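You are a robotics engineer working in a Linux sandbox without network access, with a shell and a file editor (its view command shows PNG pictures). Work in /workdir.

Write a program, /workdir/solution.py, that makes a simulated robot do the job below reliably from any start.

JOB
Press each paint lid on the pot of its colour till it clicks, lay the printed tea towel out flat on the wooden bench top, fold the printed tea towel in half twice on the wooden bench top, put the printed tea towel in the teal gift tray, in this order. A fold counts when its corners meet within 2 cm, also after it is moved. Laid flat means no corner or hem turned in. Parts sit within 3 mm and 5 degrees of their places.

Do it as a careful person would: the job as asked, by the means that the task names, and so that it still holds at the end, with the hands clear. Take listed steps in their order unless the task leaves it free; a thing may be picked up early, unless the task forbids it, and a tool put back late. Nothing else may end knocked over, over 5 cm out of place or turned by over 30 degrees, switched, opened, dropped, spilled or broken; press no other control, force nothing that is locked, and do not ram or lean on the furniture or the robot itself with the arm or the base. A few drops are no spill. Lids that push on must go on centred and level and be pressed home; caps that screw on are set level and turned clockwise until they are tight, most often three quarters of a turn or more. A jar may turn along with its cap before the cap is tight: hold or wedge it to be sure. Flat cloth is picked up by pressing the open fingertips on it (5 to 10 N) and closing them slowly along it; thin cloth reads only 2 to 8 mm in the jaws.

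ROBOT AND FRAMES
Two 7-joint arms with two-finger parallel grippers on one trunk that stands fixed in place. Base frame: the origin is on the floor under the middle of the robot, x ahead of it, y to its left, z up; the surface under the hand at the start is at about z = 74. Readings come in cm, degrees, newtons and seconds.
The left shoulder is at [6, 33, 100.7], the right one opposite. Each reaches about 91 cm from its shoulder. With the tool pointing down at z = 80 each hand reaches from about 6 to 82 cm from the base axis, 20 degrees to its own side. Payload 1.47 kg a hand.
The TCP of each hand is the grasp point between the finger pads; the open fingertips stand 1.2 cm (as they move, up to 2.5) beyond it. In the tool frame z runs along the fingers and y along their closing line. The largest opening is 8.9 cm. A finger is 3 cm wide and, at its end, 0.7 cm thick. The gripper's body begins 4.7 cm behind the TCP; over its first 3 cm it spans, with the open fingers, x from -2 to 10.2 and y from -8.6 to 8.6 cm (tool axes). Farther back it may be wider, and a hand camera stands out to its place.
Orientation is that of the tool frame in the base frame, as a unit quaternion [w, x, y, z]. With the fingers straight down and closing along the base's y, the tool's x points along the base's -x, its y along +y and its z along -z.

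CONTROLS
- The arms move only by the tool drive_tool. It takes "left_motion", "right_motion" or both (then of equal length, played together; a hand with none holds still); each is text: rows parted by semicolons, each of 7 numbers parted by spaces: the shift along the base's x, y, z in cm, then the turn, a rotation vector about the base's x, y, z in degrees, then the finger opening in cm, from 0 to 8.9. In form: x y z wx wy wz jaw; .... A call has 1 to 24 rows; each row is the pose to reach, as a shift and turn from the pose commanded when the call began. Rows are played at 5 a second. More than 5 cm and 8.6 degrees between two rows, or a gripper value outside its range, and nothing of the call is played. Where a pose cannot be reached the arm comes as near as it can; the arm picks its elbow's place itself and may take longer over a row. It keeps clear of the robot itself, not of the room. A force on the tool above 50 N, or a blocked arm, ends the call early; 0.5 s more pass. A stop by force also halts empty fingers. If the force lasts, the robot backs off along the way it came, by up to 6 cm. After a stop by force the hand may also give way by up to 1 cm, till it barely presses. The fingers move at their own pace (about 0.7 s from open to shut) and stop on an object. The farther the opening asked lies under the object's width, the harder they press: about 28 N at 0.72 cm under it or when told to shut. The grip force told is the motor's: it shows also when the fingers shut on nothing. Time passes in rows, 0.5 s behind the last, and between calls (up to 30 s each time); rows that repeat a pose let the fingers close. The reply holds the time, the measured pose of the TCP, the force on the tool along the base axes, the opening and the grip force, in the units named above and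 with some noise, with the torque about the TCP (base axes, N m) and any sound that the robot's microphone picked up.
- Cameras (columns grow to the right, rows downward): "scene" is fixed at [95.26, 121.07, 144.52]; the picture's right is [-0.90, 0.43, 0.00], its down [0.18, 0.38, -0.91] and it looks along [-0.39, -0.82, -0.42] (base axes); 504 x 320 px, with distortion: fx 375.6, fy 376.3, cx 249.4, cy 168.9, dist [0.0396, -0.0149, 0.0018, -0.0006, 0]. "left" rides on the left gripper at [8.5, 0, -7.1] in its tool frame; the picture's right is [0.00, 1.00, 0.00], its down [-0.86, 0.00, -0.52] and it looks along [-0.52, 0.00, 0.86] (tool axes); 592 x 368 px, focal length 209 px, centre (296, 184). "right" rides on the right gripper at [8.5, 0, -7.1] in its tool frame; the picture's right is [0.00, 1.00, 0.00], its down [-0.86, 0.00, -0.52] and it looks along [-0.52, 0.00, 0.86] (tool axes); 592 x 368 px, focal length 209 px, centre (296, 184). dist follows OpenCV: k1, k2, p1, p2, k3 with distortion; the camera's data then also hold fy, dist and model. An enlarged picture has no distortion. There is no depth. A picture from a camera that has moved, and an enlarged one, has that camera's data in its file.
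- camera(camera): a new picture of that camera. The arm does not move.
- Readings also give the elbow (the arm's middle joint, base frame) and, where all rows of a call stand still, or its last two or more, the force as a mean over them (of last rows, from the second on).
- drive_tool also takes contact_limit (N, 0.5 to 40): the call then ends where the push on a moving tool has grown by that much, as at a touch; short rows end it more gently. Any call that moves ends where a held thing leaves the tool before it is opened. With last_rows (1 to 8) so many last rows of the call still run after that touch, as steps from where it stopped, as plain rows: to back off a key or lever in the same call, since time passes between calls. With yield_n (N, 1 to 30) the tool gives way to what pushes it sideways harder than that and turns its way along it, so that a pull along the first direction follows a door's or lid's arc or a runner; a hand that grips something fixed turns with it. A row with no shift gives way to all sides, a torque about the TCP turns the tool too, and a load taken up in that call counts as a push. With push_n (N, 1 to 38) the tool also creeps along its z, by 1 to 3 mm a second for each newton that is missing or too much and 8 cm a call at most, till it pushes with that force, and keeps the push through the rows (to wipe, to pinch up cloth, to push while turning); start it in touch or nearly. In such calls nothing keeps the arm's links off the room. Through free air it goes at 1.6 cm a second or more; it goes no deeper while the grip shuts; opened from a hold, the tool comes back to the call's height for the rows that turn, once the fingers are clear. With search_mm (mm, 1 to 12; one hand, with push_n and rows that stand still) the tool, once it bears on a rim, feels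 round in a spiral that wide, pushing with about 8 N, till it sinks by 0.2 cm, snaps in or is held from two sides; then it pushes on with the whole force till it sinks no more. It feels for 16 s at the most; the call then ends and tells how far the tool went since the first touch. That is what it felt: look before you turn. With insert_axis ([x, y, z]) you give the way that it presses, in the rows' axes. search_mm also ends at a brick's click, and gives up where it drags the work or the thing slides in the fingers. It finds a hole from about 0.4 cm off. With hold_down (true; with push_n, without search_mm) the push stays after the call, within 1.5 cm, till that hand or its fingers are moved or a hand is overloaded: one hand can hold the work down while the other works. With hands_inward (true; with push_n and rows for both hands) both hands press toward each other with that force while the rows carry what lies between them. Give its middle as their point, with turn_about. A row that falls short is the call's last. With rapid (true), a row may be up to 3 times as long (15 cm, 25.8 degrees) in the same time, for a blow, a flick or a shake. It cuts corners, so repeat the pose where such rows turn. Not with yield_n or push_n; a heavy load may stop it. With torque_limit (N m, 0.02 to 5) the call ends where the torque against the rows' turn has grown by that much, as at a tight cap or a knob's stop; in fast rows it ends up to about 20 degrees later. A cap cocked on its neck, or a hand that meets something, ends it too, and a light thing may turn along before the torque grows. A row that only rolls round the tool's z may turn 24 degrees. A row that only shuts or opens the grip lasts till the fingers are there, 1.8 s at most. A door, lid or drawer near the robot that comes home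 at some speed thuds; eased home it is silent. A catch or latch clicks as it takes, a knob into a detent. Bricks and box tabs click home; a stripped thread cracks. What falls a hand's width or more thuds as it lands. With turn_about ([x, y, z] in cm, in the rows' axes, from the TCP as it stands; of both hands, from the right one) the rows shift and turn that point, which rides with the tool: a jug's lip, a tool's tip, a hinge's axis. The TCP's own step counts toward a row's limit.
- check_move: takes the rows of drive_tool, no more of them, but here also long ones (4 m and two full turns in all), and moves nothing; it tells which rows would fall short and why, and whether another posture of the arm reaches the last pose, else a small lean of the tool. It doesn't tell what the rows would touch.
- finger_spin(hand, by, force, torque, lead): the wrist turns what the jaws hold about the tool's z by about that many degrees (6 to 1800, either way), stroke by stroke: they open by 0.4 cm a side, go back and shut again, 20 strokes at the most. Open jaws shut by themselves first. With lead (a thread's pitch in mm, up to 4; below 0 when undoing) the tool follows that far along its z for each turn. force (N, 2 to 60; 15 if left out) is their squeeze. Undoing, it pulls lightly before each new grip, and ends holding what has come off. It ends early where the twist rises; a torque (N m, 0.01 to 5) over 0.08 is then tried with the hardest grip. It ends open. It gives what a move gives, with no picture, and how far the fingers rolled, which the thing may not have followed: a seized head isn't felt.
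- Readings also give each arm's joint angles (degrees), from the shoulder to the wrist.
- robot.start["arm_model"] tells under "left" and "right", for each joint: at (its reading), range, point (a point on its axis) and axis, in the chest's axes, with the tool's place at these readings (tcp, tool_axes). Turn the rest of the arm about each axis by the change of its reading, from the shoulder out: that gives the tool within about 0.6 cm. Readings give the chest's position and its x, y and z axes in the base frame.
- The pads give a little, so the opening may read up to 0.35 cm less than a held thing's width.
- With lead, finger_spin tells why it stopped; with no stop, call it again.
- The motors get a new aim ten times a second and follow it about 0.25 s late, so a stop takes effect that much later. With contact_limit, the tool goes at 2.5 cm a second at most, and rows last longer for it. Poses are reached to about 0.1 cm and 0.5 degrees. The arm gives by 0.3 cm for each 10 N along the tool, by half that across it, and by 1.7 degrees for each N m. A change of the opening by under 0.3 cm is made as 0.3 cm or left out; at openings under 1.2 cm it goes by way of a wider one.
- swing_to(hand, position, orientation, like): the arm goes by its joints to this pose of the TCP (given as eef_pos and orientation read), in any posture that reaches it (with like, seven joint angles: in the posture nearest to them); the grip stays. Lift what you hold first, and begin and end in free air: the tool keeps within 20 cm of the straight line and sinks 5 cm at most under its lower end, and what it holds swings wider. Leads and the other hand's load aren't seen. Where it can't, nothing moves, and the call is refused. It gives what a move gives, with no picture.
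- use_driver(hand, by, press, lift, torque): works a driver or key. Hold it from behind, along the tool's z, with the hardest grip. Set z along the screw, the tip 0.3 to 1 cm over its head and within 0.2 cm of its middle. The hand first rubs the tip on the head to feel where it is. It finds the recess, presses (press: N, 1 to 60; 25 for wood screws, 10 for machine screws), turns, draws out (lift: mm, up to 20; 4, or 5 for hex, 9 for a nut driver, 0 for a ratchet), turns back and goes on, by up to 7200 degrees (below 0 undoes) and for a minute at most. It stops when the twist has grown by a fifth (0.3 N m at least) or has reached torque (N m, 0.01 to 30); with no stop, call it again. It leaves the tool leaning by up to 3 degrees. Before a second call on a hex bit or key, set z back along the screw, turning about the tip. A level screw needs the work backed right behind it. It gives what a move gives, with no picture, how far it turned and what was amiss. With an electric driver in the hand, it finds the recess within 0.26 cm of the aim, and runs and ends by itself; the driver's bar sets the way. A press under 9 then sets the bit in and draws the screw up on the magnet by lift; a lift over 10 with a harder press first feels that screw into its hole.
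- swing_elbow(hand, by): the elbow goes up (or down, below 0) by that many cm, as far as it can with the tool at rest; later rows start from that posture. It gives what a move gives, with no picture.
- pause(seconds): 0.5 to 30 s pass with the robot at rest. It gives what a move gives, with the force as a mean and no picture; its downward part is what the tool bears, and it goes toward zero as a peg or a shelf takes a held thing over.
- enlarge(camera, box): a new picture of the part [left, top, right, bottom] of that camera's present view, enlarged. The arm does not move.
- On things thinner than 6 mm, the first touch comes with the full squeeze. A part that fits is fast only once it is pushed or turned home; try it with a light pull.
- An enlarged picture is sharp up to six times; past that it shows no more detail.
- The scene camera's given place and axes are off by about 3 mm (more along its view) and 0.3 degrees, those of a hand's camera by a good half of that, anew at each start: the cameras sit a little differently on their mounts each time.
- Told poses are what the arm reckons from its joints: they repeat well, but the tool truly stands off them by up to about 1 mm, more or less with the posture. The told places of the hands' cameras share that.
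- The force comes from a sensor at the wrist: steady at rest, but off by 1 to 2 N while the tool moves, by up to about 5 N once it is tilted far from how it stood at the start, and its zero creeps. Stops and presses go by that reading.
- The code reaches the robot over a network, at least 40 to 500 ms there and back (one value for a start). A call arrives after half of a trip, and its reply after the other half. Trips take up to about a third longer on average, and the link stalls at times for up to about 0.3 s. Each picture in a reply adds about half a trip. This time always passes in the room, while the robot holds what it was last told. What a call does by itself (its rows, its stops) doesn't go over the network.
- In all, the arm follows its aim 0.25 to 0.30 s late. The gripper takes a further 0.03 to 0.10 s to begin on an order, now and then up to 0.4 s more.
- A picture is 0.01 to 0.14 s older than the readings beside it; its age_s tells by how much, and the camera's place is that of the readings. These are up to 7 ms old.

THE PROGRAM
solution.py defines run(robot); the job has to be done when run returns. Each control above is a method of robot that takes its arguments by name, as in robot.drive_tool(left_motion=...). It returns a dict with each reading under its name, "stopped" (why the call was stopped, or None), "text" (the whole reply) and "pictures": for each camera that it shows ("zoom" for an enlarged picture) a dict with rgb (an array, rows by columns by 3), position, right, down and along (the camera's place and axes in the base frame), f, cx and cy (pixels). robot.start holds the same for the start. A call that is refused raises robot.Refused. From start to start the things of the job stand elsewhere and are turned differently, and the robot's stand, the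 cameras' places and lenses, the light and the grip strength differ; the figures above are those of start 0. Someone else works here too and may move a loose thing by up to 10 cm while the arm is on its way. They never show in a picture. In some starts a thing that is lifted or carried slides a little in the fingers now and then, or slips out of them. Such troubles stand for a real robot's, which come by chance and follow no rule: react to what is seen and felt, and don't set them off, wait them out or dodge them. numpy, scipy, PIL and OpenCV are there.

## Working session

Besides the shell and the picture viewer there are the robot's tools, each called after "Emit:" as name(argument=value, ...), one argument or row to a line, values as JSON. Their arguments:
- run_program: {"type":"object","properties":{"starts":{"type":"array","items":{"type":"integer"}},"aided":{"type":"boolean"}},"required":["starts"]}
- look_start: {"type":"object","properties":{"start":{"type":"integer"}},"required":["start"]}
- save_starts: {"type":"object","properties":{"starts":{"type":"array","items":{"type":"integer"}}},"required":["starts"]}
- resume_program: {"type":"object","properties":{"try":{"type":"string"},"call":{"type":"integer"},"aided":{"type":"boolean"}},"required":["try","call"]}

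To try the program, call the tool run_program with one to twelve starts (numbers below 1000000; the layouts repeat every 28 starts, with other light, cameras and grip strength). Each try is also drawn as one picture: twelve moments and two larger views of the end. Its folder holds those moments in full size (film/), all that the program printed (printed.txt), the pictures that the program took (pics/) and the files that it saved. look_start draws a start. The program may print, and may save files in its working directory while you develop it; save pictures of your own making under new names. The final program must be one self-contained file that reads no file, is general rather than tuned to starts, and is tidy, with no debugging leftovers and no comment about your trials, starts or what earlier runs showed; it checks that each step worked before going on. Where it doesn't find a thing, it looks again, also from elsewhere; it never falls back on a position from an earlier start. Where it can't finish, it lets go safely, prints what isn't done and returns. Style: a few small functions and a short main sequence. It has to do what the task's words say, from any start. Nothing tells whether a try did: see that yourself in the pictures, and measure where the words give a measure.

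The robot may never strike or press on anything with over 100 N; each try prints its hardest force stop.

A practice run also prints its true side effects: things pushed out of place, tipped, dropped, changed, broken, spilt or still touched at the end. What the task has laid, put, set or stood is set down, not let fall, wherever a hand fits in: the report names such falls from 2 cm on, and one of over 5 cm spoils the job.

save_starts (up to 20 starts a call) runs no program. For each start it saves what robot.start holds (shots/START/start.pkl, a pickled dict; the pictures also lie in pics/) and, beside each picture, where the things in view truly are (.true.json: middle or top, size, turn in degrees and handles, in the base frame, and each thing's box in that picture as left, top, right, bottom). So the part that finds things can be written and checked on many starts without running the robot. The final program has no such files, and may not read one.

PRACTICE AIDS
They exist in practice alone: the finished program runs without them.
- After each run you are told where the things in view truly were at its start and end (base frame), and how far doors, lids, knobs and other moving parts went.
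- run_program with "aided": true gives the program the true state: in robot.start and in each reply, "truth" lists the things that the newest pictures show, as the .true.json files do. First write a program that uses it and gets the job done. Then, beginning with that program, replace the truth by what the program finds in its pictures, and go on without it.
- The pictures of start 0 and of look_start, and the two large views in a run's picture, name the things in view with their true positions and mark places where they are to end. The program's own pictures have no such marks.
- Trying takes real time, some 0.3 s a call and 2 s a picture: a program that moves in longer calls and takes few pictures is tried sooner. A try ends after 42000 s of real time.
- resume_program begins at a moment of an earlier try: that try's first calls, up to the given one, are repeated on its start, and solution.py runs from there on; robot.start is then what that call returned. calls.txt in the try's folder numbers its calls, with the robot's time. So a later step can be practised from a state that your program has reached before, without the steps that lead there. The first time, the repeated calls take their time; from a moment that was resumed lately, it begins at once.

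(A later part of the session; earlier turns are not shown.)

```bash
cd /workdir; for r in 039 040; do python tools/f3.py $r - "CORNERS 0,LOOSE,SWEPT,END,CORNERS 2,CORNERS 3" | cut -c1-170; done
```

```text
== 412 [] 1279 s
    flat3 z( 0.2  0.1  0.1  1.6) F1 R(49.5  1.7) L(47.6 -0.8) z( 0.2  0.1  0.1  1.6)
    T0.24/0.24 F1 R( 3.4  0.9) L( 0.0  0.9) z( 0.3  1.4  1.4  1.5)
    SETBACK the towel is not to be seen ['finish', 'fold_across', 'turn_over', 'take_edge', 'ends_below', 'ends', 'corner', 'points']
== 416 [] 1688 s
    flat1 z( 0.4  0.1  0.1  0.1) F1 R(49.5 -1.2) L(48.8  0.4) z( 0.4  0.1  0.1  0.1)
    flat4 z( 1.0  0.1  0.6  1.5) F1 R(49.0  0.6) L(48.2 -0.6) z( 1.0  0.1  0.6  1.5)
    T0.23/0.23 F1 R( 1.3 -0.2) L(-0.4  1.0) z( 0.1  2.1  1.3  1.1)
    F1 R( 1.3 -0.2) L(-0.4  1.0) z( 0.1  2.1  1.3  1.1)
    LOOSE  ( 1.1 -0.2  0.1) ( 0.6  0.2  0.3) ( 0.9  0.1  0.3) (-2.7  0.1  5.0) xy 3.8 3d 6.2 T0.23/0.36
    SWEPT  ( 0.9 -0.7  0.1) ( 0.4 -0.2  0.5) ( 0.5  1.0  0.3) (-1.6 -0.2  1.8) xy 2.5 3d 3.0
    SWEPT  ( 0.5 -0.4  0.1) ( 0.0 -0.0  0.5) ( 0.4  1.3  0.1) (-1.0 -0.8  1.5) xy 2.5 3d 2.8
    ENDS   ( 0.5 -0.4  0.1) ( 0.0 -0.0  0.5) ( 0.4  1.3  0.1) (-1.0 -0.8  1.5) xy 2.5 3d 2.8
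    ENDS   ( 0.6 -0.4  0.2) ( 0.0  0.1  0.5) ( 0.3  1.5  0.1) (-1.0 -1.1  1.2) xy 2.9 3d 3.1 F0.23/0.21
    ENDS   ( 0.6 -0.2  0.2) (-0.0  0.2  0.7) ( 0.4  1.4  0.1) (-0.9 -1.5  1.7) xy 3.2 3d 3.6 F0.29/0.36
    LOOSE  (-2.0 -0.3  0.1) (-1.7 -0.7  0.2) ( 1.6  1.2  0.4) ( 2.1 -0.2  0.1) xy 4.1 3d 4.1 T0.65/0.29
    END    (-2.0 -0.3  0.1) (-1.7 -0.7  0.2) ( 1.6  1.2  0.4) ( 2.1 -0.2  0.1) xy 4.1 3d 4.1
    SWEPT  (-2.2 -0.3  0.4) (-2.1 -0.7  0.5) ( 1.4  0.4  0.1) ( 2.9  0.5  0.1) xy 5.2 3d 5.2
    END    (-2.2 -0.3  0.4) (-2.1 -0.7  0.5) ( 1.4  0.4  0.1) ( 2.9  0.5  0.1) xy 5.2 3d 5.2
== 417 [] 1484 s
    flat3 z( 0.6  1.1  0.7  0.1) F1 R(48.2  1.0) L(48.6 -1.3) z( 0.6  1.1  0.7  0.1)
    flat4 z( 0.1  0.1  1.2  0.1) F1 R(48.9 -2.4) L(48.8  2.5) z( 0.1  0.1  1.2  0.1)
    SETBACK a hand fell short ['fold_along', 'turn_over', 'take_edge', 'close_on', 'stroke', 'carry']
== 419 [] 1891 s
    flat2 z( 0.1  1.0  1.4  0.1) F1 R(49.0  1.4) L(47.6 -1.5) z( 0.1  1.0  1.4  0.1)
    flat3 z( 1.2  1.4  1.3  0.3) F1 R(48.3  2.6) L(47.9 -3.5) z( 1.2  1.4  1.3  0.3)
    F0.2/0.15 F1 R(47.5  3.0) L(47.9 -3.3) z( 1.2  1.4  1.2  0.3)
    T0.2/0.32 F1 R( 0.2 -0.4) L(-0.9  1.0) z( 0.9  1.0  0.3  0.1)
    F1 R( 0.2 -0.4) L(-0.9  1.0) z( 0.9  1.0  0.3  0.1)
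    LOOSE  ( 1.5 -1.1  0.3) ( 1.1 -0.4  0.3) (-0.9  0.8  1.5) (-1.8  0.6  1.5) xy 3.7 3d 3.9 T0.41/0.24
    SWEPT  ( 1.5 -1.0  0.4) ( 1.3 -0.2  0.4) (-1.2  0.2  2.8) (-1.7  1.0  1.3) xy 3.8 3d 3.9
    SWEPT  ( 1.6 -0.8  0.4) ( 1.3 -0.1  0.4) (-1.2  0.1  2.8) (-1.8  0.8  1.3) xy 3.8 3d 3.9
    ENDS   ( 1.6 -0.8  0.4) ( 1.3 -0.1  0.4) (-1.2  0.1  2.8) (-1.8  0.8  1.3) xy 3.8 3d 3.9
    ENDS   ( 1.6 -1.1  0.4) ( 1.3 -0.2  0.4) (-1.1  0.4  2.7) (-1.7  0.9  1.2) xy 3.9 3d 3.9 F0.24/0.24
    LOOSE  ( 0.8 -0.9  0.4) ( 0.6 -1.2  0.5) (-0.2  2.4  2.0) (-1.1 -0.1  1.2) xy 3.7 3d 4.0 T0.36/0.2
    END    ( 0.8 -0.9  0.4) ( 0.6 -1.2  0.5) (-0.2  2.4  2.0) (-1.1 -0.1  1.2) xy 3.7 3d 4.0
    SWEPT  ( 0.5 -0.6  0.2) ( 0.5 -0.9  0.4) (-0.1  1.2  2.4) (-0.8  0.3  1.6) xy 2.2 3d 3.0
    END    ( 0.5 -0.6  0.2) ( 0.5 -0.9  0.4) (-0.1  1.2  2.4) (-0.8  0.3  1.6) xy 2.2 3d 3.0
== 421 [] 1391 s
    flat2 z( 0.1  0.6  0.1  1.9) F1 R(49.1  0.5) L(47.4 -1.8) z( 0.1  0.6  0.1  1.9)
    T0.23/0.23 F1 R( 1.3 -0.8) L( 0.4 -0.3) z( 0.6  1.6  1.2  1.5)
    F1 R( 1.3 -0.8) L( 0.4 -0.3) z( 0.6  1.6  1.2  1.5)
    LOOSE  ( 0.8 -0.8  0.7) ( 0.3 -0.1  0.7) (-0.6  0.4  0.4) (-0.5  0.4  0.6) xy 1.8 3d 1.9 T0.3/0.42
    SWEPT  ( 0.4  0.0  0.4) (-0.2  0.7  0.5) ( 0.1 -1.3  1.1) (-0.4  0.5  0.6) xy 2.0 3d 2.1
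    SWEPT  ( 0.3  0.3  0.4) (-0.3  1.0  0.5) (-0.0 -1.2  0.9) ( 0.2 -0.1  0.7) xy 2.2 3d 2.3
    ENDS   ( 0.3  0.3  0.4) (-0.3  1.0  0.5) (-0.0 -1.2  0.9) ( 0.2 -0.1  0.7) xy 2.2 3d 2.3
    ENDS   ( 0.4  0.5  0.4) (-0.2  1.1  0.7) (-0.1 -1.4  1.0) ( 0.1 -0.2  0.7) xy 2.5 3d 2.5 F0.0/0.34
    ENDS   ( 0.2  0.3  0.3) (-0.2  1.2  0.6) (-0.2 -1.0  1.2) ( 0.2 -0.6  1.5) xy 2.2 3d 2.3 F0.23/0.3
    LOOSE  (-0.2  0.3  0.2) (-0.5  0.6  0.3) ( 0.2  0.2  0.3) ( 0.4 -1.2  1.1) xy 2.0 3d 2.2 T0.34/0.23
    END    (-0.2  0.3  0.2) (-0.5  0.6  0.3) ( 0.2  0.2  0.3) ( 0.4 -1.2  1.1) xy 2.0 3d 2.2
    SWEPT  (-0.3  0.0  0.1) (-0.6  0.2  0.2) ( 0.2  0.0  0.1) ( 0.8 -0.3  0.5) xy 1.5 3d 1.5
    END    (-0.3  0.0  0.1) (-0.6  0.2  0.2) ( 0.2  0.0  0.1) ( 0.8 -0.3  0.5) xy 1.5 3d 1.5
== 424 [] 1435 s
    flat1 z( 1.2  0.1  0.1  0.1) F1 R(49.1 -1.4) L(46.6  0.0) z( 1.2  0.1  0.1  0.1)
    flat2 z( 1.5  0.1  1.1  1.6) F1 R(48.8  0.9) L(47.5 -0.9) z( 1.5  0.1  1.1  1.6)
    T0.2/0.28 F1 R( 1.2 -0.0) L( 0.1  0.5) z( 1.3  1.9  0.4  0.2)
    F1 R( 1.2 -0.0) L( 0.1  0.5) z( 1.3  1.9  0.4  0.2)
    F1.04/0.28 F1 R( 1.4 -0.0) L(-0.8  0.4) z( 1.3  1.9  0.6  0.1)
    LOOSE  ( 1.2 -0.4  1.1) ( 0.9 -0.5  1.1) (-0.9  0.4  0.6) (-1.2  0.5  1.0) xy 2.7 3d 2.7 T0.31/1.09
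    SWEPT  ( 0.3 -0.1  0.2) (-0.2  0.0  0.3) ( 0.8  0.0  1.3) (-0.8  0.0  1.1) xy 1.6 3d 1.6
    SWEPT  ( 0.1 -0.0  0.2) (-0.2  0.1  0.4) ( 0.8  0.2  1.2) (-0.7 -0.3  1.2) xy 1.5 3d 1.5
    ENDS   ( 0.1 -0.0  0.2) (-0.2  0.1  0.4) ( 0.8  0.2  1.2) (-0.7 -0.3  1.2) xy 1.5 3d 1.5
    LOOSE  ( 0.4 -0.2  0.5) (-0.4  0.3  0.5) ( 0.4  0.6  1.1) (-0.4 -0.8  1.4) xy 1.6 3d 1.6 T0.53/0.25
    END    ( 0.4 -0.2  0.5) (-0.4  0.3  0.5) ( 0.4  0.6  1.1) (-0.4 -0.8  1.4) xy 1.6 3d 1.6
    SWEPT  ( 0.2 -0.2  0.2) (-0.6  0.1  0.4) ( 0.2  0.1  1.0) ( 0.1  0.1  1.7) xy 0.9 3d 1.5
    END    ( 0.1 -0.2  0.1) (-0.7  0.1  0.4) ( 0.2  0.1  0.8) ( 0.3  0.0  0.9) xy 1.0 3d 1.1
== 427 [] 2131 s
    flat3 z( 0.4  1.3  0.4  0.1) F1 R(48.2 -0.9) L(48.6  0.5) z( 0.4  1.3  0.4  0.1)
    flat4 z( 0.1  0.7  1.2  1.7) F1 R(48.8 -2.4) L(47.9  2.0) z( 0.1  0.7  1.2  1.7)
    T0.2/0.23 F1 R( 0.1  1.2) L( 6.3  1.0) z( 0.1  3.8  1.4  1.6)
    F1 R( 0.1  1.2) L( 6.3  1.0) z( 0.1  3.8  1.4  1.6)
    LOOSE  ( 1.2  0.1  0.1) ( 3.4 -1.6  0.8) (-6.8  0.8  0.5) ( 2.2  0.6  0.9) xy 10.5 3d 10.5 T0.16/0.39
    SWEPT  (-1.6  1.1  0.1) ( 1.0 -0.2  0.1) (-4.4  1.6  0.4) ( 5.1 -2.5  0.5) xy 10.3 3d 10.3
    SWEPT  (-2.2  1.1  0.1) ( 0.6  0.2  0.1) (-4.3  1.0  0.4) ( 6.1 -2.2  0.6) xy 10.9 3d 10.9
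    ENDS   (-2.2  1.1  0.1) ( 0.6  0.2  0.1) (-4.3  1.0  0.4) ( 6.1 -2.2  0.6) xy 10.9 3d 10.9
    ENDS   (-2.2  0.9  0.1) ( 0.6  0.3  0.1) (-4.3  0.7  0.4) ( 6.1 -1.9  0.5) xy 10.7 3d 10.7 F0.27/0.55
    LOOSE  (-1.9  0.3  0.1) (-0.6  0.4  0.2) (-2.6  0.5  0.3) ( 5.1 -1.2  1.5) xy 7.8 3d 7.9 T0.35/0.39
    END    (-1.9  0.3  0.1) (-0.6  0.4  0.2) (-2.6  0.5  0.3) ( 5.1 -1.2  1.5) xy 7.8 3d 7.9
    SWEPT  (-1.9  0.1  0.1) (-0.4  0.3  0.2) (-2.5  0.4  0.3) ( 4.9 -0.7  2.0) xy 7.5 3d 7.7
    END    (-1.9  0.1  0.1) (-0.4  0.3  0.2) (-2.5  0.4  0.3) ( 4.9 -0.7  2.0) xy 7.5 3d 7.7
== 433 [] 2115 s
    flat6 z( 1.6  1.3  1.0  1.5) F1 R(48.6  0.6) L(47.4 -0.4) z( 1.6  1.3  1.0  1.5)
    F0.15/0.23 F1 R(48.2  1.2) L(46.3 -0.2) z( 1.6  1.4  1.3  1.5)
    T0.27/0.23 F1 R( 0.8  0.5) L( 0.0  0.5) z( 1.0  0.7  0.9  1.5)
    F1 R( 0.8  0.5) L( 0.0  0.5) z( 1.0  0.7  0.9  1.5)
    LOOSE  ( 1.2 -0.3  0.3) ( 0.5 -0.2  0.4) (-1.4 -0.3  0.7) (-0.4  0.9  0.9) xy 2.6 3d 2.6 T0.3/0.34
    SWEPT  (-0.9  0.3  0.1) (-1.4  0.5  0.2) ( 1.0 -0.8  0.8) ( 1.2 -0.1  0.5) xy 2.7 3d 2.8
    SWEPT  (-1.2  0.6  0.2) (-1.7  0.8  0.2) ( 0.9 -0.4  0.4) ( 1.8 -1.2  0.2) xy 4.0 3d 4.0
    ENDS   (-1.2  0.6  0.2) (-1.7  0.8  0.2) ( 0.9 -0.4  0.4) ( 1.8 -1.2  0.2) xy 4.0 3d 4.0
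    LOOSE  (-1.4  0.3  0.1) (-1.4  0.3  0.3) ( 1.1 -0.1  0.6) ( 1.7 -0.6  0.8) xy 3.2 3d 3.3 T0.34/0.34
    END    (-1.4  0.3  0.1) (-1.4  0.3  0.3) ( 1.1 -0.1  0.6) ( 1.7 -0.6  0.8) xy 3.2 3d 3.3
    SWEPT  (-1.7 -0.0  0.1) (-1.7 -0.1  0.2) ( 1.3  0.1  0.1) ( 2.0  0.2  0.1) xy 3.7 3d 3.7
    END    (-1.7 -0.0  0.1) (-1.7 -0.1  0.2) ( 1.3  0.1  0.1) ( 2.0  0.2  0.1) xy 3.7 3d 3.7
== 440 [] 1346 s
    flat2 z( 0.1  1.8  0.3  1.6) F1 R(48.9  3.3) L(47.9 -2.5) z( 0.1  1.8  0.3  1.6)
    T0.23/0.23 F1 R( 0.8 -0.4) L(-0.3  1.0) z( 0.1  0.2  1.4  1.3)
    F1 R( 0.8 -0.4) L(-0.3  1.0) z( 0.1  0.2  1.4  1.3)
    LOOSE  ( 0.7 -0.4  0.1) (-0.1  0.3  0.1) ( 0.2 -0.8  0.8) (-1.0  0.8  1.0) xy 2.1 3d 2.3 T0.29/0.29
    SWEPT  ( 0.3 -0.2  0.1) (-0.5  0.8  0.1) ( 0.3 -0.7  0.5) (-0.1  0.1  0.8) xy 1.6 3d 1.7
    SWEPT  (-0.1  0.1  0.1) (-0.9  1.0  0.1) (-0.1 -0.2  0.5) ( 1.1 -0.9  0.1) xy 2.8 3d 2.8
    ENDS   (-0.1  0.1  0.1) (-0.9  1.0  0.1) (-0.1 -0.2  0.5) ( 1.1 -0.9  0.1) xy 2.8 3d 2.8
    ENDS   (-0.0  0.3  0.1) (-0.8  1.1  0.1) (-0.3  0.1  0.5) ( 1.1 -1.5  0.2) xy 3.2 3d 3.2 F0.23/0.29
    ENDS   (-0.1  0.3  0.1) (-0.9  1.0  0.1) (-0.3 -0.0  0.5) ( 1.2 -1.2  0.1) xy 3.0 3d 3.0 F0.23/0.36
    F0.29/0.4 SETBACK the fingers did not get the whole edge ['finish', 'put_in_tray', 'take_edge']
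== 444 [] 927 s
    flat1 z( 0.1  0.9  0.1  2.0) F1 R(49.4  2.3) L(48.7 -4.2) z( 0.1  0.9  0.1  2.0)
    flat2 z( 0.1  0.1  0.1  1.6) F1 R(49.7  1.8) L(47.8 -1.7) z( 0.1  0.1  0.1  1.6)
    T0.23/0.23 F1 R( 2.3 -0.8) L( 3.8  1.4) z( 0.1  1.7  0.5  1.7)
    F1 R( 2.3 -0.8) L( 3.8  1.4) z( 0.1  1.7  0.5  1.7)
    F0.15/0.3 F1 R( 2.3 -0.7) L( 4.1  1.5) z( 0.1  1.7  0.6  1.5)
    LOOSE  ( 3.8  0.4  0.1) ( 2.9  1.1  1.1) (-8.9 -2.2  0.5) ( 2.1  0.6  0.7) xy 13.0 3d 13.0 T0.19/0.23
    SETBACK stopped in row 4 (right hand): the force on the tool passed its limit at 83 N (the readings are from after the stop); the commanded pose is no
== 445 [] 2063 s
    flat5 z( 0.9  0.1  1.2  1.9) F1 R(48.5 -4.1) L(47.5  3.8) z( 0.9  0.1  1.2  1.9)
    T0.32/0.29 F1 R( 0.9 -0.0) L( 0.8  2.5) z( 0.1  0.7  2.9  1.5)
    F1 R( 0.9 -0.0) L( 0.6  2.6) z( 0.1  0.7  2.7  1.5)
    LOOSE  (-0.1  0.2  0.1) ( 0.9 -0.2  1.5) ( 0.3 -1.5  2.5) (-1.2  1.5  1.1) xy 3.4 3d 3.6 T0.25/0.29
    SWEPT  (-1.4  0.8  0.1) ( 0.4 -0.3  1.3) ( 0.4 -0.8  1.6) ( 0.6  0.2  2.0) xy 2.4 3d 2.8
    SWEPT  (-3.6  1.8  0.1) (-1.4  1.0  0.1) ( 2.2 -1.9  0.3) ( 2.7 -1.0  0.3) xy 6.9 3d 6.9
    ENDS   (-3.6  1.8  0.1) (-1.4  1.0  0.1) ( 2.2 -1.9  0.3) ( 2.7 -1.0  0.3) xy 6.9 3d 6.9
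    LOOSE  (-3.0  1.2  0.1) (-0.6  1.1  0.1) ( 1.9 -1.4  2.7) ( 1.8 -0.9  3.0) xy 5.5 3d 6.0 T0.36/0.4
    END    (-3.0  1.2  0.1) (-0.6  1.1  0.1) ( 1.9 -1.4  2.7) ( 1.8 -0.9  3.0) xy 5.5 3d 6.0
    SWEPT  (-2.8  0.5  0.1) (-0.5  0.4  0.1) ( 1.7 -0.9  3.4) ( 1.7  0.0  3.4) xy 4.7 3d 5.8
    END    (-2.8  0.5  0.1) (-0.5  0.4  0.1) ( 1.7 -0.9  3.4) ( 1.7  0.0  3.4) xy 4.7 3d 5.8
== 447 [] 1319 s
    flat2 z( 1.5  0.1  1.1  1.8) F1 R(48.3  1.3) L(46.8 -1.2) z( 1.5  0.1  1.1  1.8)
    T0.2/0.24 F1 R( 1.3 -0.5) L( 1.0  0.9) z( 1.4  2.1  0.5  1.3)
    F1 R( 1.3 -0.5) L( 1.0  0.9) z( 1.4  2.1  0.5  1.3)
    LOOSE  ( 1.2 -1.0  1.2) ( 1.2 -0.2  1.7) (-1.5  0.2  1.4) (-0.9  1.1  1.9) xy 3.0 3d 3.1 T0.41/0.28
    SWEPT  ( 0.1 -0.7  0.7) ( 0.2 -0.0  1.1) (-0.0  0.3  1.1) (-0.2  0.4  1.2) xy 1.1 3d 1.2
    SWEPT  (-0.0 -0.2  0.7) ( 0.1  0.4  1.1) (-0.2  0.7  1.2) ( 0.2 -1.0  1.3) xy 1.7 3d 1.7
    ENDS   (-0.0 -0.2  0.7) ( 0.1  0.4  1.1) (-0.2  0.7  1.2) ( 0.2 -1.0  1.3) xy 1.7 3d 1.7
    ENDS   (-0.0 -0.0  0.8) ( 0.1  0.7  1.2) (-0.2  0.8  1.4) ( 0.1 -1.5  1.2) xy 2.3 3d 2.3 F0.28/0.36
    LOOSE  ( 0.0  0.2  0.8) ( 0.0  0.8  1.9) (-0.5  0.7  2.0) ( 0.3 -1.7  1.2) xy 2.5 3d 2.7 T0.36/1.04
    END    ( 0.0  0.2  0.8) ( 0.0  0.8  1.9) (-0.5  0.7  2.0) ( 0.3 -1.7  1.2) xy 2.5 3d 2.7
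    SWEPT  (-1.2 -0.3  1.2) (-0.8 -0.3  2.5) ( 0.4  0.4  3.9) ( 1.5  0.3  3.3) xy 2.8 3d 3.5
    END    (-1.1  0.1  1.2) (-0.7  0.1  2.6) ( 0.6  0.2  4.1) ( 1.1 -0.3  3.2) xy 2.2 3d 3.4
== 449 [] 3109 s
    flat1 z( 0.1  1.8  0.1  0.1) F1 R(48.7  0.1) L(49.5 -1.0) z( 0.1  1.8  0.1  0.1)
    flat2 z( 0.2  0.6  0.6  1.6) F1 R(47.1 -3.6) L(47.8  2.9) z( 0.2  0.6  0.6  1.6)
    T0.28/0.2 F1 R( 2.5  0.1) L( 0.5  0.5) z( 0.4  1.5  1.3  1.5)
    F1 R( 2.5  0.1) L( 0.5  0.5) z( 0.4  1.5  1.3  1.5)
    SETBACK stopped in row 1 (right hand): the held thing left the tool; the commanded pose is now the measured one ['fold_along', 'iron', 'carry']
    CHECK attempt 1 right False
    flat5 z( 0.5  0.1  0.5  1.6) F1 R(49.0  0.9) L(47.8 -0.8) z( 0.5  0.1  0.5  1.6)
    T0.24/0.24 F1 R( 2.6  0.3) L(-0.3  1.8) z( 0.1  1.6  1.9  0.6)
    F1 R( 2.6  0.3) L(-0.3  1.8) z( 0.1  1.6  1.9  0.6)
    F1 R( 1.7  0.3) L(-0.3  1.8) z( 0.1  1.8  2.0  0.6)
    F0.16/0.24 F1 R( 1.8  0.2) L(-0.5  1.3) z( 0.1  1.8  1.2  1.0)
    LOOSE  ( 0.7 -1.2  0.1) ( 0.6 -0.0  1.3) ( 0.1  0.3  1.3) (-1.5  1.0  1.3) xy 3.1 3d 3.3 T0.24/0.48
    SWEPT  ( 0.5 -1.2  0.1) ( 0.5  0.4  0.7) ( 0.5  0.2  0.8) (-1.4  0.8  0.6) xy 2.8 3d 2.8
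    ENDS   ( 0.5 -1.2  0.1) ( 0.5  0.4  0.7) ( 0.5  0.2  0.8) (-1.4  0.8  0.6) xy 2.8 3d 2.8
    LOOSE  (-0.3 -0.5  0.1) ( 0.0  0.2  0.9) ( 0.8 -0.0  1.0) (-0.6  0.4  1.1) xy 1.5 3d 1.5 T0.48/0.36
    END    (-0.3 -0.5  0.1) ( 0.0  0.2  0.9) ( 0.8 -0.0  1.0) (-0.6  0.4  1.1) xy 1.5 3d 1.5
    SWEPT  (-0.6 -1.0  0.1) (-0.2 -0.0  0.6) ( 0.8 -0.0  0.7) ( 0.0  1.1  0.1) xy 2.2 3d 2.2
    SETBACK stopped in row 4 (left hand): the force on the tool passed its limit at 74 N (the readings are from after the stop); the commanded pose is now
    CHECK attempt 2 bad True
== 452 [] 3198 s
    flat2 z( 1.6  1.3  0.5  1.6) F1 R(47.8  0.8) L(47.6 -1.1) z( 1.6  1.3  0.5  1.6)
    T0.23/0.2 F1 R( 7.8 -0.1) L( 1.1  1.9) z( 1.5  1.1  3.1  1.3)
    F1 R( 7.8 -0.1) L( 1.1  1.9) z( 1.5  1.1  3.1  1.3)
    SETBACK stopped in row 1 (right hand): the held thing left the tool; the commanded pose is now the measured one ['fold_along', 'iron', 'carry']
    CHECK attempt 1 bad True
    flat3 z( 1.5  0.1  0.1  2.0) F1 R(48.1  0.4) L(48.0 -2.4) z( 1.5  0.1  0.1  2.0)
    T0.23/0.29 F1 R( 2.4 -1.3) L( 0.1  1.8) z( 1.2  1.5  2.0  1.3)
    F1 R( 2.4 -1.3) L( 0.1  1.8) z( 1.2  1.5  2.0  1.3)
    F1 R( 2.2 -1.6) L(-0.2  1.8) z( 1.2  1.5  2.0  1.3)
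    LOOSE  ( 0.9 -1.1  0.6) (-1.6  0.6  0.7) ( 1.2 -0.3  0.4) (-0.4  0.9  1.8) xy 3.0 3d 3.0 T0.29/0.65
    SETBACK stopped in row 1 (left hand): the held thing left the tool; the commanded pose is now the measured one ['finish', 'smooth', 'iron', 'carry']
    CHECK attempt 2 always False
    flat3 z( 1.6  1.0  0.1  1.7) F1 R(47.3  1.0) L(48.1 -1.6) z( 1.6  1.0  0.1  1.7)
    T0.23/0.23 F1 R( 1.0  0.2) L( 1.6  0.2) z( 1.3  0.6  1.4  1.6)
    F1 R( 1.0  0.2) L( 1.6  0.2) z( 1.3  0.6  1.4  1.6)
    SETBACK stopped in row 1 (right hand): the held thing left the tool; the commanded pose is now the measured one ['fold_along', 'iron', 'carry']
    CHECK attempt 3 right True
== 455 [] 3149 s
    flat2 z( 1.1  0.1  0.6  1.6) F1 R(48.4 -0.3) L(47.8  1.3) z( 1.1  0.1  0.6  1.6)
    T0.23/0.27 F1 R( 1.5 -0.2) L(-0.6  1.3) z( 0.1  1.2  1.0  1.0)
    F1 R( 1.5 -0.2) L(-0.6  1.3) z( 0.1  1.2  1.0  1.0)
    F1 R( 1.5 -0.2) L(-0.6  1.3) z( 0.1  1.2  1.0  1.0)
    LOOSE  ( 0.8  0.3  0.1) (-0.7  0.9  1.1) (-0.1 -2.2  2.9) (-0.1  0.9  1.8) xy 3.2 3d 3.9 T0.23/0.31
    SWEPT  ( 1.0  0.3  0.1) (-0.6  0.9  1.2) (-0.0 -2.5  3.1) (-0.3  1.2  1.7) xy 3.7 3d 4.2
    SWEPT  (-0.8  1.3  0.1) (-1.8  1.9  0.5) ( 0.7 -2.3  0.2) ( 1.9 -1.0  0.1) xy 4.8 3d 4.8
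    ENDS   (-0.8  1.3  0.1) (-1.8  1.9  0.5) ( 0.7 -2.3  0.2) ( 1.9 -1.0  0.1) xy 4.8 3d 4.8
    LOOSE  (-1.6  0.5  0.1) (-2.2  0.0  0.9) ( 1.2  0.1  0.4) ( 2.4 -0.7  0.7) xy 4.7 3d 4.7 T0.39/0.35
    END    (-1.6  0.5  0.1) (-2.2  0.0  0.9) ( 1.3  0.1  0.5) ( 2.3 -0.7  0.7) xy 4.6 3d 4.6
    SWEPT  (-1.5  0.1  0.1) (-1.8 -0.0  0.3) ( 1.7  0.2  0.5) ( 1.7 -0.2  0.6) xy 3.4 3d 3.4
    END    (-1.5  0.1  0.1) (-1.8 -0.0  0.3) ( 1.7  0.2  0.5) ( 1.7 -0.2  0.6) xy 3.4 3d 3.4
    CHECK attempt 1 always False
    flat3 z( 1.3  0.2  0.1  0.2) F1 R(47.2 -7.4) L(49.1  4.8) z( 1.3  0.2  0.1  0.2)
    T0.23/0.23 F1 R( 0.2 -2.7) L( 1.8  0.2) z( 0.9  1.7  2.1  0.1)
    F1 R( 0.2 -2.7) L( 1.8  0.2) z( 0.9  1.7  2.1  0.1)
    SETBACK stopped in row 1 (right hand): the held thing left the tool; the commanded pose is now the measured one ['fold_along', 'iron', 'carry']
    CHECK attempt 2 right True
== 461 [] 3156 s
    flat1 z( 0.5  0.7  0.1  0.3) F1 R(48.8 -2.5) L(48.3  0.7) z( 0.5  0.7  0.1  0.3)
    flat2 z( 0.7  0.8  0.6  1.4) F1 R(48.7  1.3) L(48.5 -0.9) z( 0.7  0.8  0.6  1.4)
    T0.25/0.25 F1 R( 0.8  0.5) L( 0.3  0.5) z( 0.1  0.4  0.9  0.8)
    F1 R( 0.8  0.5) L( 0.3  0.5) z( 0.1  0.4  0.9  0.8)
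    SETBACK stopped in row 1 (left hand): the held thing left the tool; the commanded pose is now the measured one ['fold_along', 'iron', 'carry']
    CHECK attempt 1 right True
    flat2 z( 0.3  0.1  0.2  0.9) F1 R(49.0 -1.8) L(49.1  0.6) z( 0.3  0.1  0.2  0.9)
    SETBACK a hand fell short ['spread', 'take_edge', 'close_on', 'stroke', 'carry']
    flat3 z( 0.3  0.1  0.2  0.9) F1 R(49.0 -1.8) L(49.1  0.6) z( 0.3  0.1  0.2  0.9)
    T0.25/1.0 F1 R( 0.1 -0.8) L( 1.7  0.3) z( 0.2  1.4  2.4  0.7)
    F1 R( 0.1 -0.8) L( 1.7  0.3) z( 0.2  1.4  2.4  0.7)
    SETBACK stopped in row 1 (right hand): the held thing left the tool; the commanded pose is now the measured one ['fold_along', 'iron', 'carry']
    CHECK attempt 2 bad False
    flat2 z( 0.1  0.1  0.1  0.1) F1 R(49.3 -1.8) L(48.9  1.1) z( 0.1  0.1  0.1  0.1)
    T0.28/0.25 F1 R( 1.1 -1.1) L( 1.7  0.1) z( 0.2  2.0  1.7  0.1)
    F1 R( 1.1 -1.1) L( 1.7  0.1) z( 0.2  2.0  1.7  0.1)
    F1 R( 1.1 -1.1) L( 1.7  0.1) z( 0.2  2.0  1.7  0.1)
    LOOSE  ( 0.5 -0.8  0.2) ( 0.9  0.3  1.2) ( 0.0  0.3  0.8) (-1.5  0.1  1.7) xy 2.4 3d 2.6 T0.28/0.4
    SWEPT  (-0.1 -0.7  0.1) ( 0.5  0.4  0.5) (-0.3  0.7  0.3) (-0.1 -0.3  1.1) xy 1.4 3d 1.4
    ENDS   (-0.1 -0.7  0.1) ( 0.5  0.4  0.5) (-0.3  0.7  0.3) (-0.1 -0.3  1.1) xy 1.4 3d 1.4
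    LOOSE  (-0.1 -0.7  0.1) ( 0.6  0.6  0.5) (-0.8  1.0  0.1) ( 0.4 -0.9  0.8) xy 2.2 3d 2.3 T0.35/0.47
    END    (-0.1 -0.7  0.1) ( 0.6  0.6  0.5) (-0.8  1.0  0.1) ( 0.4 -0.9  0.8) xy 2.2 3d 2.3
    SWEPT  ( 0.1 -0.7  0.1) ( 0.7  0.6  0.5) (-0.4  0.9  0.2) (-0.4 -0.7  1.0) xy 1.7 3d 1.8
    END    ( 0.1 -0.7  0.1) ( 0.7  0.6  0.5) (-0.4  0.9  0.2) (-0.4 -0.7  1.0) xy 1.7 3d 1.8
    CHECK attempt 3 always True
== 468 [] 3093 s
    flat1 z( 0.4  0.3  0.1  0.1) F1 R(49.6  0.6) L(48.8 -1.3) z( 0.4  0.3  0.1  0.1)
    flat2 z( 1.4  0.2  1.2  1.6) F1 R(48.9  0.5) L(48.0 -0.8) z( 1.4  0.2  1.2  1.6)
    T0.22/0.25 F1 R( 0.2 -0.0) L(-1.8  1.1) z( 0.1  1.5  0.3  0.5)
    F1 R( 0.2 -0.0) L(-1.8  1.1) z( 0.1  1.5  0.3  0.5)
    SETBACK stopped in row 1 (right hand): the held thing left the tool; the commanded pose is now the measured one ['fold_along', 'iron', 'carry']
    CHECK attempt 1 bad False
    flat4 z( 1.3  1.1  0.1  0.1) F1 R(47.2 -1.0) L(49.2  0.6) z( 1.3  1.1  0.1  0.1)
    T0.25/0.25 F1 R(-0.2 -0.8) L( 0.0  0.9) z( 1.4  1.1  1.6  0.1)
    F1 R(-0.2 -0.8) L( 0.0  0.9) z( 1.4  1.1  1.6  0.1)
    F1 R(-0.2 -0.8) L( 0.0  0.9) z( 1.4  1.1  1.6  0.1)
    LOOSE  ( 0.5 -0.4  1.1) ( 0.3  0.6  0.7) ( 1.0  0.2  0.8) (-1.7 -0.5  2.2) xy 2.8 3d 3.1 T0.32/0.36
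    SWEPT  ( 0.1  0.1  0.7) (-0.5  1.1  0.3) ( 1.1 -0.4  1.3) (-0.8 -0.8  2.9) xy 2.2 3d 3.2
    ENDS   ( 0.1  0.1  0.7) (-0.5  1.1  0.3) ( 1.1 -0.4  1.3) (-0.8 -0.8  2.9) xy 2.2 3d 3.2
    LOOSE  (-0.2 -0.5  0.7) (-1.6  0.6  0.1) ( 1.6  1.3  0.5) ( 0.1 -1.4  1.8) xy 3.3 3d 3.4 T1.04/0.4
    END    (-0.2 -0.5  0.7) (-1.6  0.6  0.1) ( 1.6  1.3  0.5) ( 0.1 -1.4  1.8) xy 3.3 3d 3.4
    SWEPT  (-0.4 -1.1  0.7) (-1.7 -0.1  0.1) ( 1.2  0.9  0.5) ( 0.9  0.4  2.6) xy 3.1 3d 3.6
    END    (-0.7 -2.9  0.2) (-1.7 -1.4  0.1) ( 2.2 -1.1  0.4) ( 0.3  5.5  0.6) xy 8.5 3d 8.5
    CHECK attempt 2 always True
== 472 [] 3174 s
    flat1 z( 0.6  0.1  0.1  0.4) F1 R(49.4  2.1) L(45.7 -3.0) z( 0.6  0.1  0.1  0.4)
    flat2 z( 0.6  0.1  1.0  1.6) F1 R(49.5  0.3) L(47.9 -1.0) z( 0.6  0.1  1.0  1.6)
    T0.19/0.27 F1 R( 1.6 -0.5) L( 0.3  0.5) z( 0.4  1.7  0.7  0.8)
    F1 R( 1.6 -0.5) L( 0.3  0.5) z( 0.4  1.7  0.7  0.8)
    F1 R( 1.6 -0.5) L( 0.3  0.5) z( 0.4  1.7  0.7  0.8)
    F1.16/0.27 F1 R( 1.7 -0.6) L(-1.8  1.0) z( 0.3  1.7  0.6  0.9)
    F0.24/1.16 F1 R( 1.5 -0.0) L(-1.3  0.6) z( 0.4  1.7  1.6  0.7)
    LOOSE  ( 1.5 -0.4  0.1) ( 0.6 -0.2  0.8) (-0.8  0.4  1.9) (-1.5  0.2  0.7) xy 3.1 3d 3.1 T0.32/0.43
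    SWEPT  (-0.7  0.3  0.1) (-1.5  0.4  0.8) ( 1.1 -0.2  0.7) ( 0.9 -0.4  0.9) xy 2.7 3d 2.7
    ENDS   (-0.7  0.3  0.1) (-1.5  0.4  0.8) ( 1.1 -0.2  0.7) ( 0.9 -0.4  0.9) xy 2.7 3d 2.7
    LOOSE  (-0.4  0.6  0.1) (-1.1 -0.0  0.3) ( 0.8  0.1  0.2) ( 0.9 -0.8  0.8) xy 2.1 3d 2.2 T0.51/0.43
    END    (-0.4  0.6  0.1) (-1.1 -0.0  0.3) ( 0.8  0.1  0.2) ( 0.9 -0.8  0.8) xy 2.1 3d 2.2
    SWEPT  (-0.9  0.5  0.1) (-1.5 -0.0  0.3) ( 0.4  0.6  0.2) ( 2.0 -1.0  0.2) xy 3.6 3d 3.6
    END    (-0.9 -0.4  0.1) (-1.5 -0.8  0.4) ( 0.3 -0.2  0.5) ( 2.1  1.2  0.2) xy 4.1 3d 4.1
    CHECK attempt 1 always True
    flat2 z( 1.2  0.1  0.5  1.6) F1 R(49.3  0.8) L(48.0 -0.7) z( 1.2  0.1  0.5  1.6)
    T0.24/0.27 F1 R( 1.7 -0.1) L( 0.4  0.6) z( 0.9  1.9  1.2  1.0)
    F1 R( 1.7 -0.1) L( 0.4  0.6) z( 0.9  1.9  1.2  1.0)
    SETBACK stopped in row 1 (left hand): the held thing left the tool; the commanded pose is now the measured one ['fold_along', 'iron', 'carry']
    CHECK attempt 2 right False
== 473 [] 3227 s
    flat2 z( 0.7  1.4  0.6  1.6) F1 R(48.4  0.5) L(48.0 -0.9) z( 0.7  1.4  0.6  1.6)
    T0.24/0.2 F1 R( 1.2 -1.0) L( 0.5  0.4) z( 0.1  0.2  1.2  1.4)
    F1 R( 1.2 -1.0) L( 0.5  0.4) z( 0.1  0.2  1.2  1.4)
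    SETBACK stopped in row 1 (left hand): the held thing left the tool; the commanded pose is now the measured one ['fold_along', 'iron', 'carry']
    CHECK attempt 1 right False
    flat3 z( 0.9  0.5  0.3  0.9) F1 R(49.1 -1.7) L(48.8  0.5) z( 0.9  0.5  0.3  0.9)
    T0.29/0.29 F1 R(-0.9 -0.9) L( 1.4  0.4) z( 0.7  2.3  1.9  0.5)
    F1 R(-0.9 -0.9) L( 1.4  0.4) z( 0.7  2.3  1.9  0.5)
    SETBACK stopped in row 1 (right hand): the held thing left the tool; the commanded pose is now the measured one ['fold_along', 'iron', 'carry']
    CHECK attempt 2 bad True
    flat2 z( 0.1  0.1  1.0  0.7) Traceback (most recent call last):
== 475 [] 3047 s
    flat3 z( 0.8  0.2  0.1  1.6) F1 R(49.6  0.2) L(48.7 -1.5) z( 0.8  0.2  0.1  1.6)
    T0.22/0.22 F1 R( 0.5 -0.7) L(-0.1  0.6) z( 0.6  2.0  1.9  0.6)
    F1 R( 0.5 -0.7) L(-0.1  0.6) z( 0.6  2.0  1.9  0.6)
    SETBACK stopped in row 1 (right hand): the held thing left the tool; the commanded pose is now the measured one ['fold_along', 'iron', 'carry']
    CHECK attempt 1 bad True
    flat4 z( 0.1  0.4  0.1  1.3) F1 R(48.8  0.4) L(48.2 -1.8) z( 0.1  0.4  0.1  1.3)
    T0.18/0.18 F1 R( 0.6 -0.7) L( 0.6 -0.4) z( 0.1  1.2  1.5  1.2)
    F1 R( 0.6 -0.7) L( 0.6 -0.4) z( 0.1  1.2  1.5  1.2)
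    F1 R( 0.6 -0.7) L( 0.6 -0.4) z( 0.1  1.2  1.5  1.2)
    LOOSE  ( 1.8 -0.2  0.1) ( 1.1  0.6  0.6) ( 0.2 -0.7  3.5) (-3.2  0.4  1.2) xy 5.0 3d 5.2 T0.33/0.22
    SETBACK stopped in row 1 (left hand): the held thing left the tool; the commanded pose is now the measured one ['finish', 'smooth', 'iron', 'carry']
    CHECK attempt 2 always False
== 477 [] 3083 s
    flat2 z( 0.6  0.2  0.1  1.1) F1 R(49.6  1.1) L(48.9 -2.2) z( 0.6  0.2  0.1  1.1)
    flat3 z( 1.6  0.1  0.1  1.6) F1 R(49.1  0.9) L(47.7 -1.2) z( 1.6  0.1  0.1  1.6)
    T0.29/0.25 F1 R( 0.7 -0.4) L(-0.2  0.6) z( 0.8  1.7  1.3  1.0)
    F1 R( 0.7 -0.4) L(-0.2  0.6) z( 0.8  1.7  1.3  1.0)
    F1 R( 0.7 -0.4) L(-0.2  0.6) z( 0.8  1.7  1.3  1.0)
    LOOSE  ( 0.3  0.1  0.7) ( 0.4 -0.1  1.2) ( 0.0  0.3  3.3) (-0.8 -0.3  3.0) xy 1.2 3d 2.6 T0.25/1.04
    SETBACK stopped in row 1 (left hand): the held thing left the tool; the commanded pose is now the measured one ['finish', 'smooth', 'iron', 'carry']
    CHECK attempt 1 always False
    flat3 z( 1.6  2.0  0.1  0.3) F1 R(46.4  2.2) L(48.6 -2.6) z( 1.6  2.0  0.1  0.3)
    T0.25/0.21 F1 R( 2.6 -0.0) L( 0.3  0.6) z( 1.4  0.3  1.3  0.1)
    F1 R( 2.6 -0.0) L( 0.3  0.6) z( 1.4  0.3  1.3  0.1)
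    SETBACK stopped in row 1 (left hand): the held thing left the tool; the commanded pose is now the measured one ['fold_along', 'iron', 'carry']
    CHECK attempt 2 right True
== 480 [] 3594 s
    flat4 z( 0.2  0.1  0.1  0.1) F1 R(48.6 -1.1) L(48.5 -0.2) z( 0.2  0.1  0.1  0.1)
    flat5 z( 1.3  1.0  0.5  1.6) F1 R(48.2  5.1) L(47.9 -5.1) z( 1.3  1.0  0.5  1.6)
    T0.28/0.24 F1 R( 1.3  0.3) L( 0.2  0.8) z( 1.2  0.6  1.2  1.4)
    F1 R( 1.3  0.3) L( 0.2  0.8) z( 1.2  0.6  1.2  1.4)
    SETBACK stopped in row 1 (left hand): the held thing left the tool; the commanded pose is now the measured one ['fold_along', 'iron', 'carry']
    CHECK attempt 1 right True
== 483 [] 3224 s
    flat2 z( 0.3  0.2  0.4  1.6) F1 R(48.6 -2.4) L(48.2  2.2) z( 0.3  0.2  0.4  1.6)
    T0.24/0.24 F1 R( 1.4 -0.7) L( 0.3  0.7) z( 0.1  2.2  1.5  1.4)
    F1 R( 1.4 -0.7) L( 0.3  0.7) z( 0.1  2.2  1.5  1.4)
    SETBACK stopped in row 1 (right hand): the held thing left the tool; the commanded pose is now the measured one ['fold_along', 'iron', 'carry']
    CHECK attempt 1 bad False
    flat3 z( 1.5  0.5  0.1  1.5) F1 R(47.6 -0.2) L(47.5  1.1) z( 1.5  0.5  0.1  1.5)
    T0.24/0.2 F1 R( 2.2 -0.0) L( 3.7  1.8) z( 1.3  1.2  0.7  1.6)
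    F1 R( 2.2 -0.0) L( 3.7  1.8) z( 1.3  1.2  0.7  1.6)
    SETBACK stopped in row 1 (left hand): the held thing left the tool; the commanded pose is now the measured one ['fold_along', 'iron', 'carry']
    CHECK attempt 2 always True
== 489 [] 3273 s
    flat9 z( 0.1  1.3  0.5  1.0) F1 R(48.6  1.8) L(48.4 -3.1) z( 0.1  1.3  0.5  1.0)
    flat10 z( 0.1  0.9  0.5  0.1) F1 R(49.3 -1.4) L(49.2  0.8) z( 0.1  0.9  0.5  0.1)
    T0.27/0.2 F1 R( 1.5 -0.8) L( 3.1  1.2) z( 0.1  0.6  2.0  0.1)
    F1 R( 1.5 -0.8) L( 3.1  1.2) z( 0.1  0.6  2.0  0.1)
    SETBACK stopped in row 1 (left hand): the held thing left the tool; the commanded pose is now the measured one ['fold_along', 'iron', 'carry']
    CHECK attempt 1 always True
```

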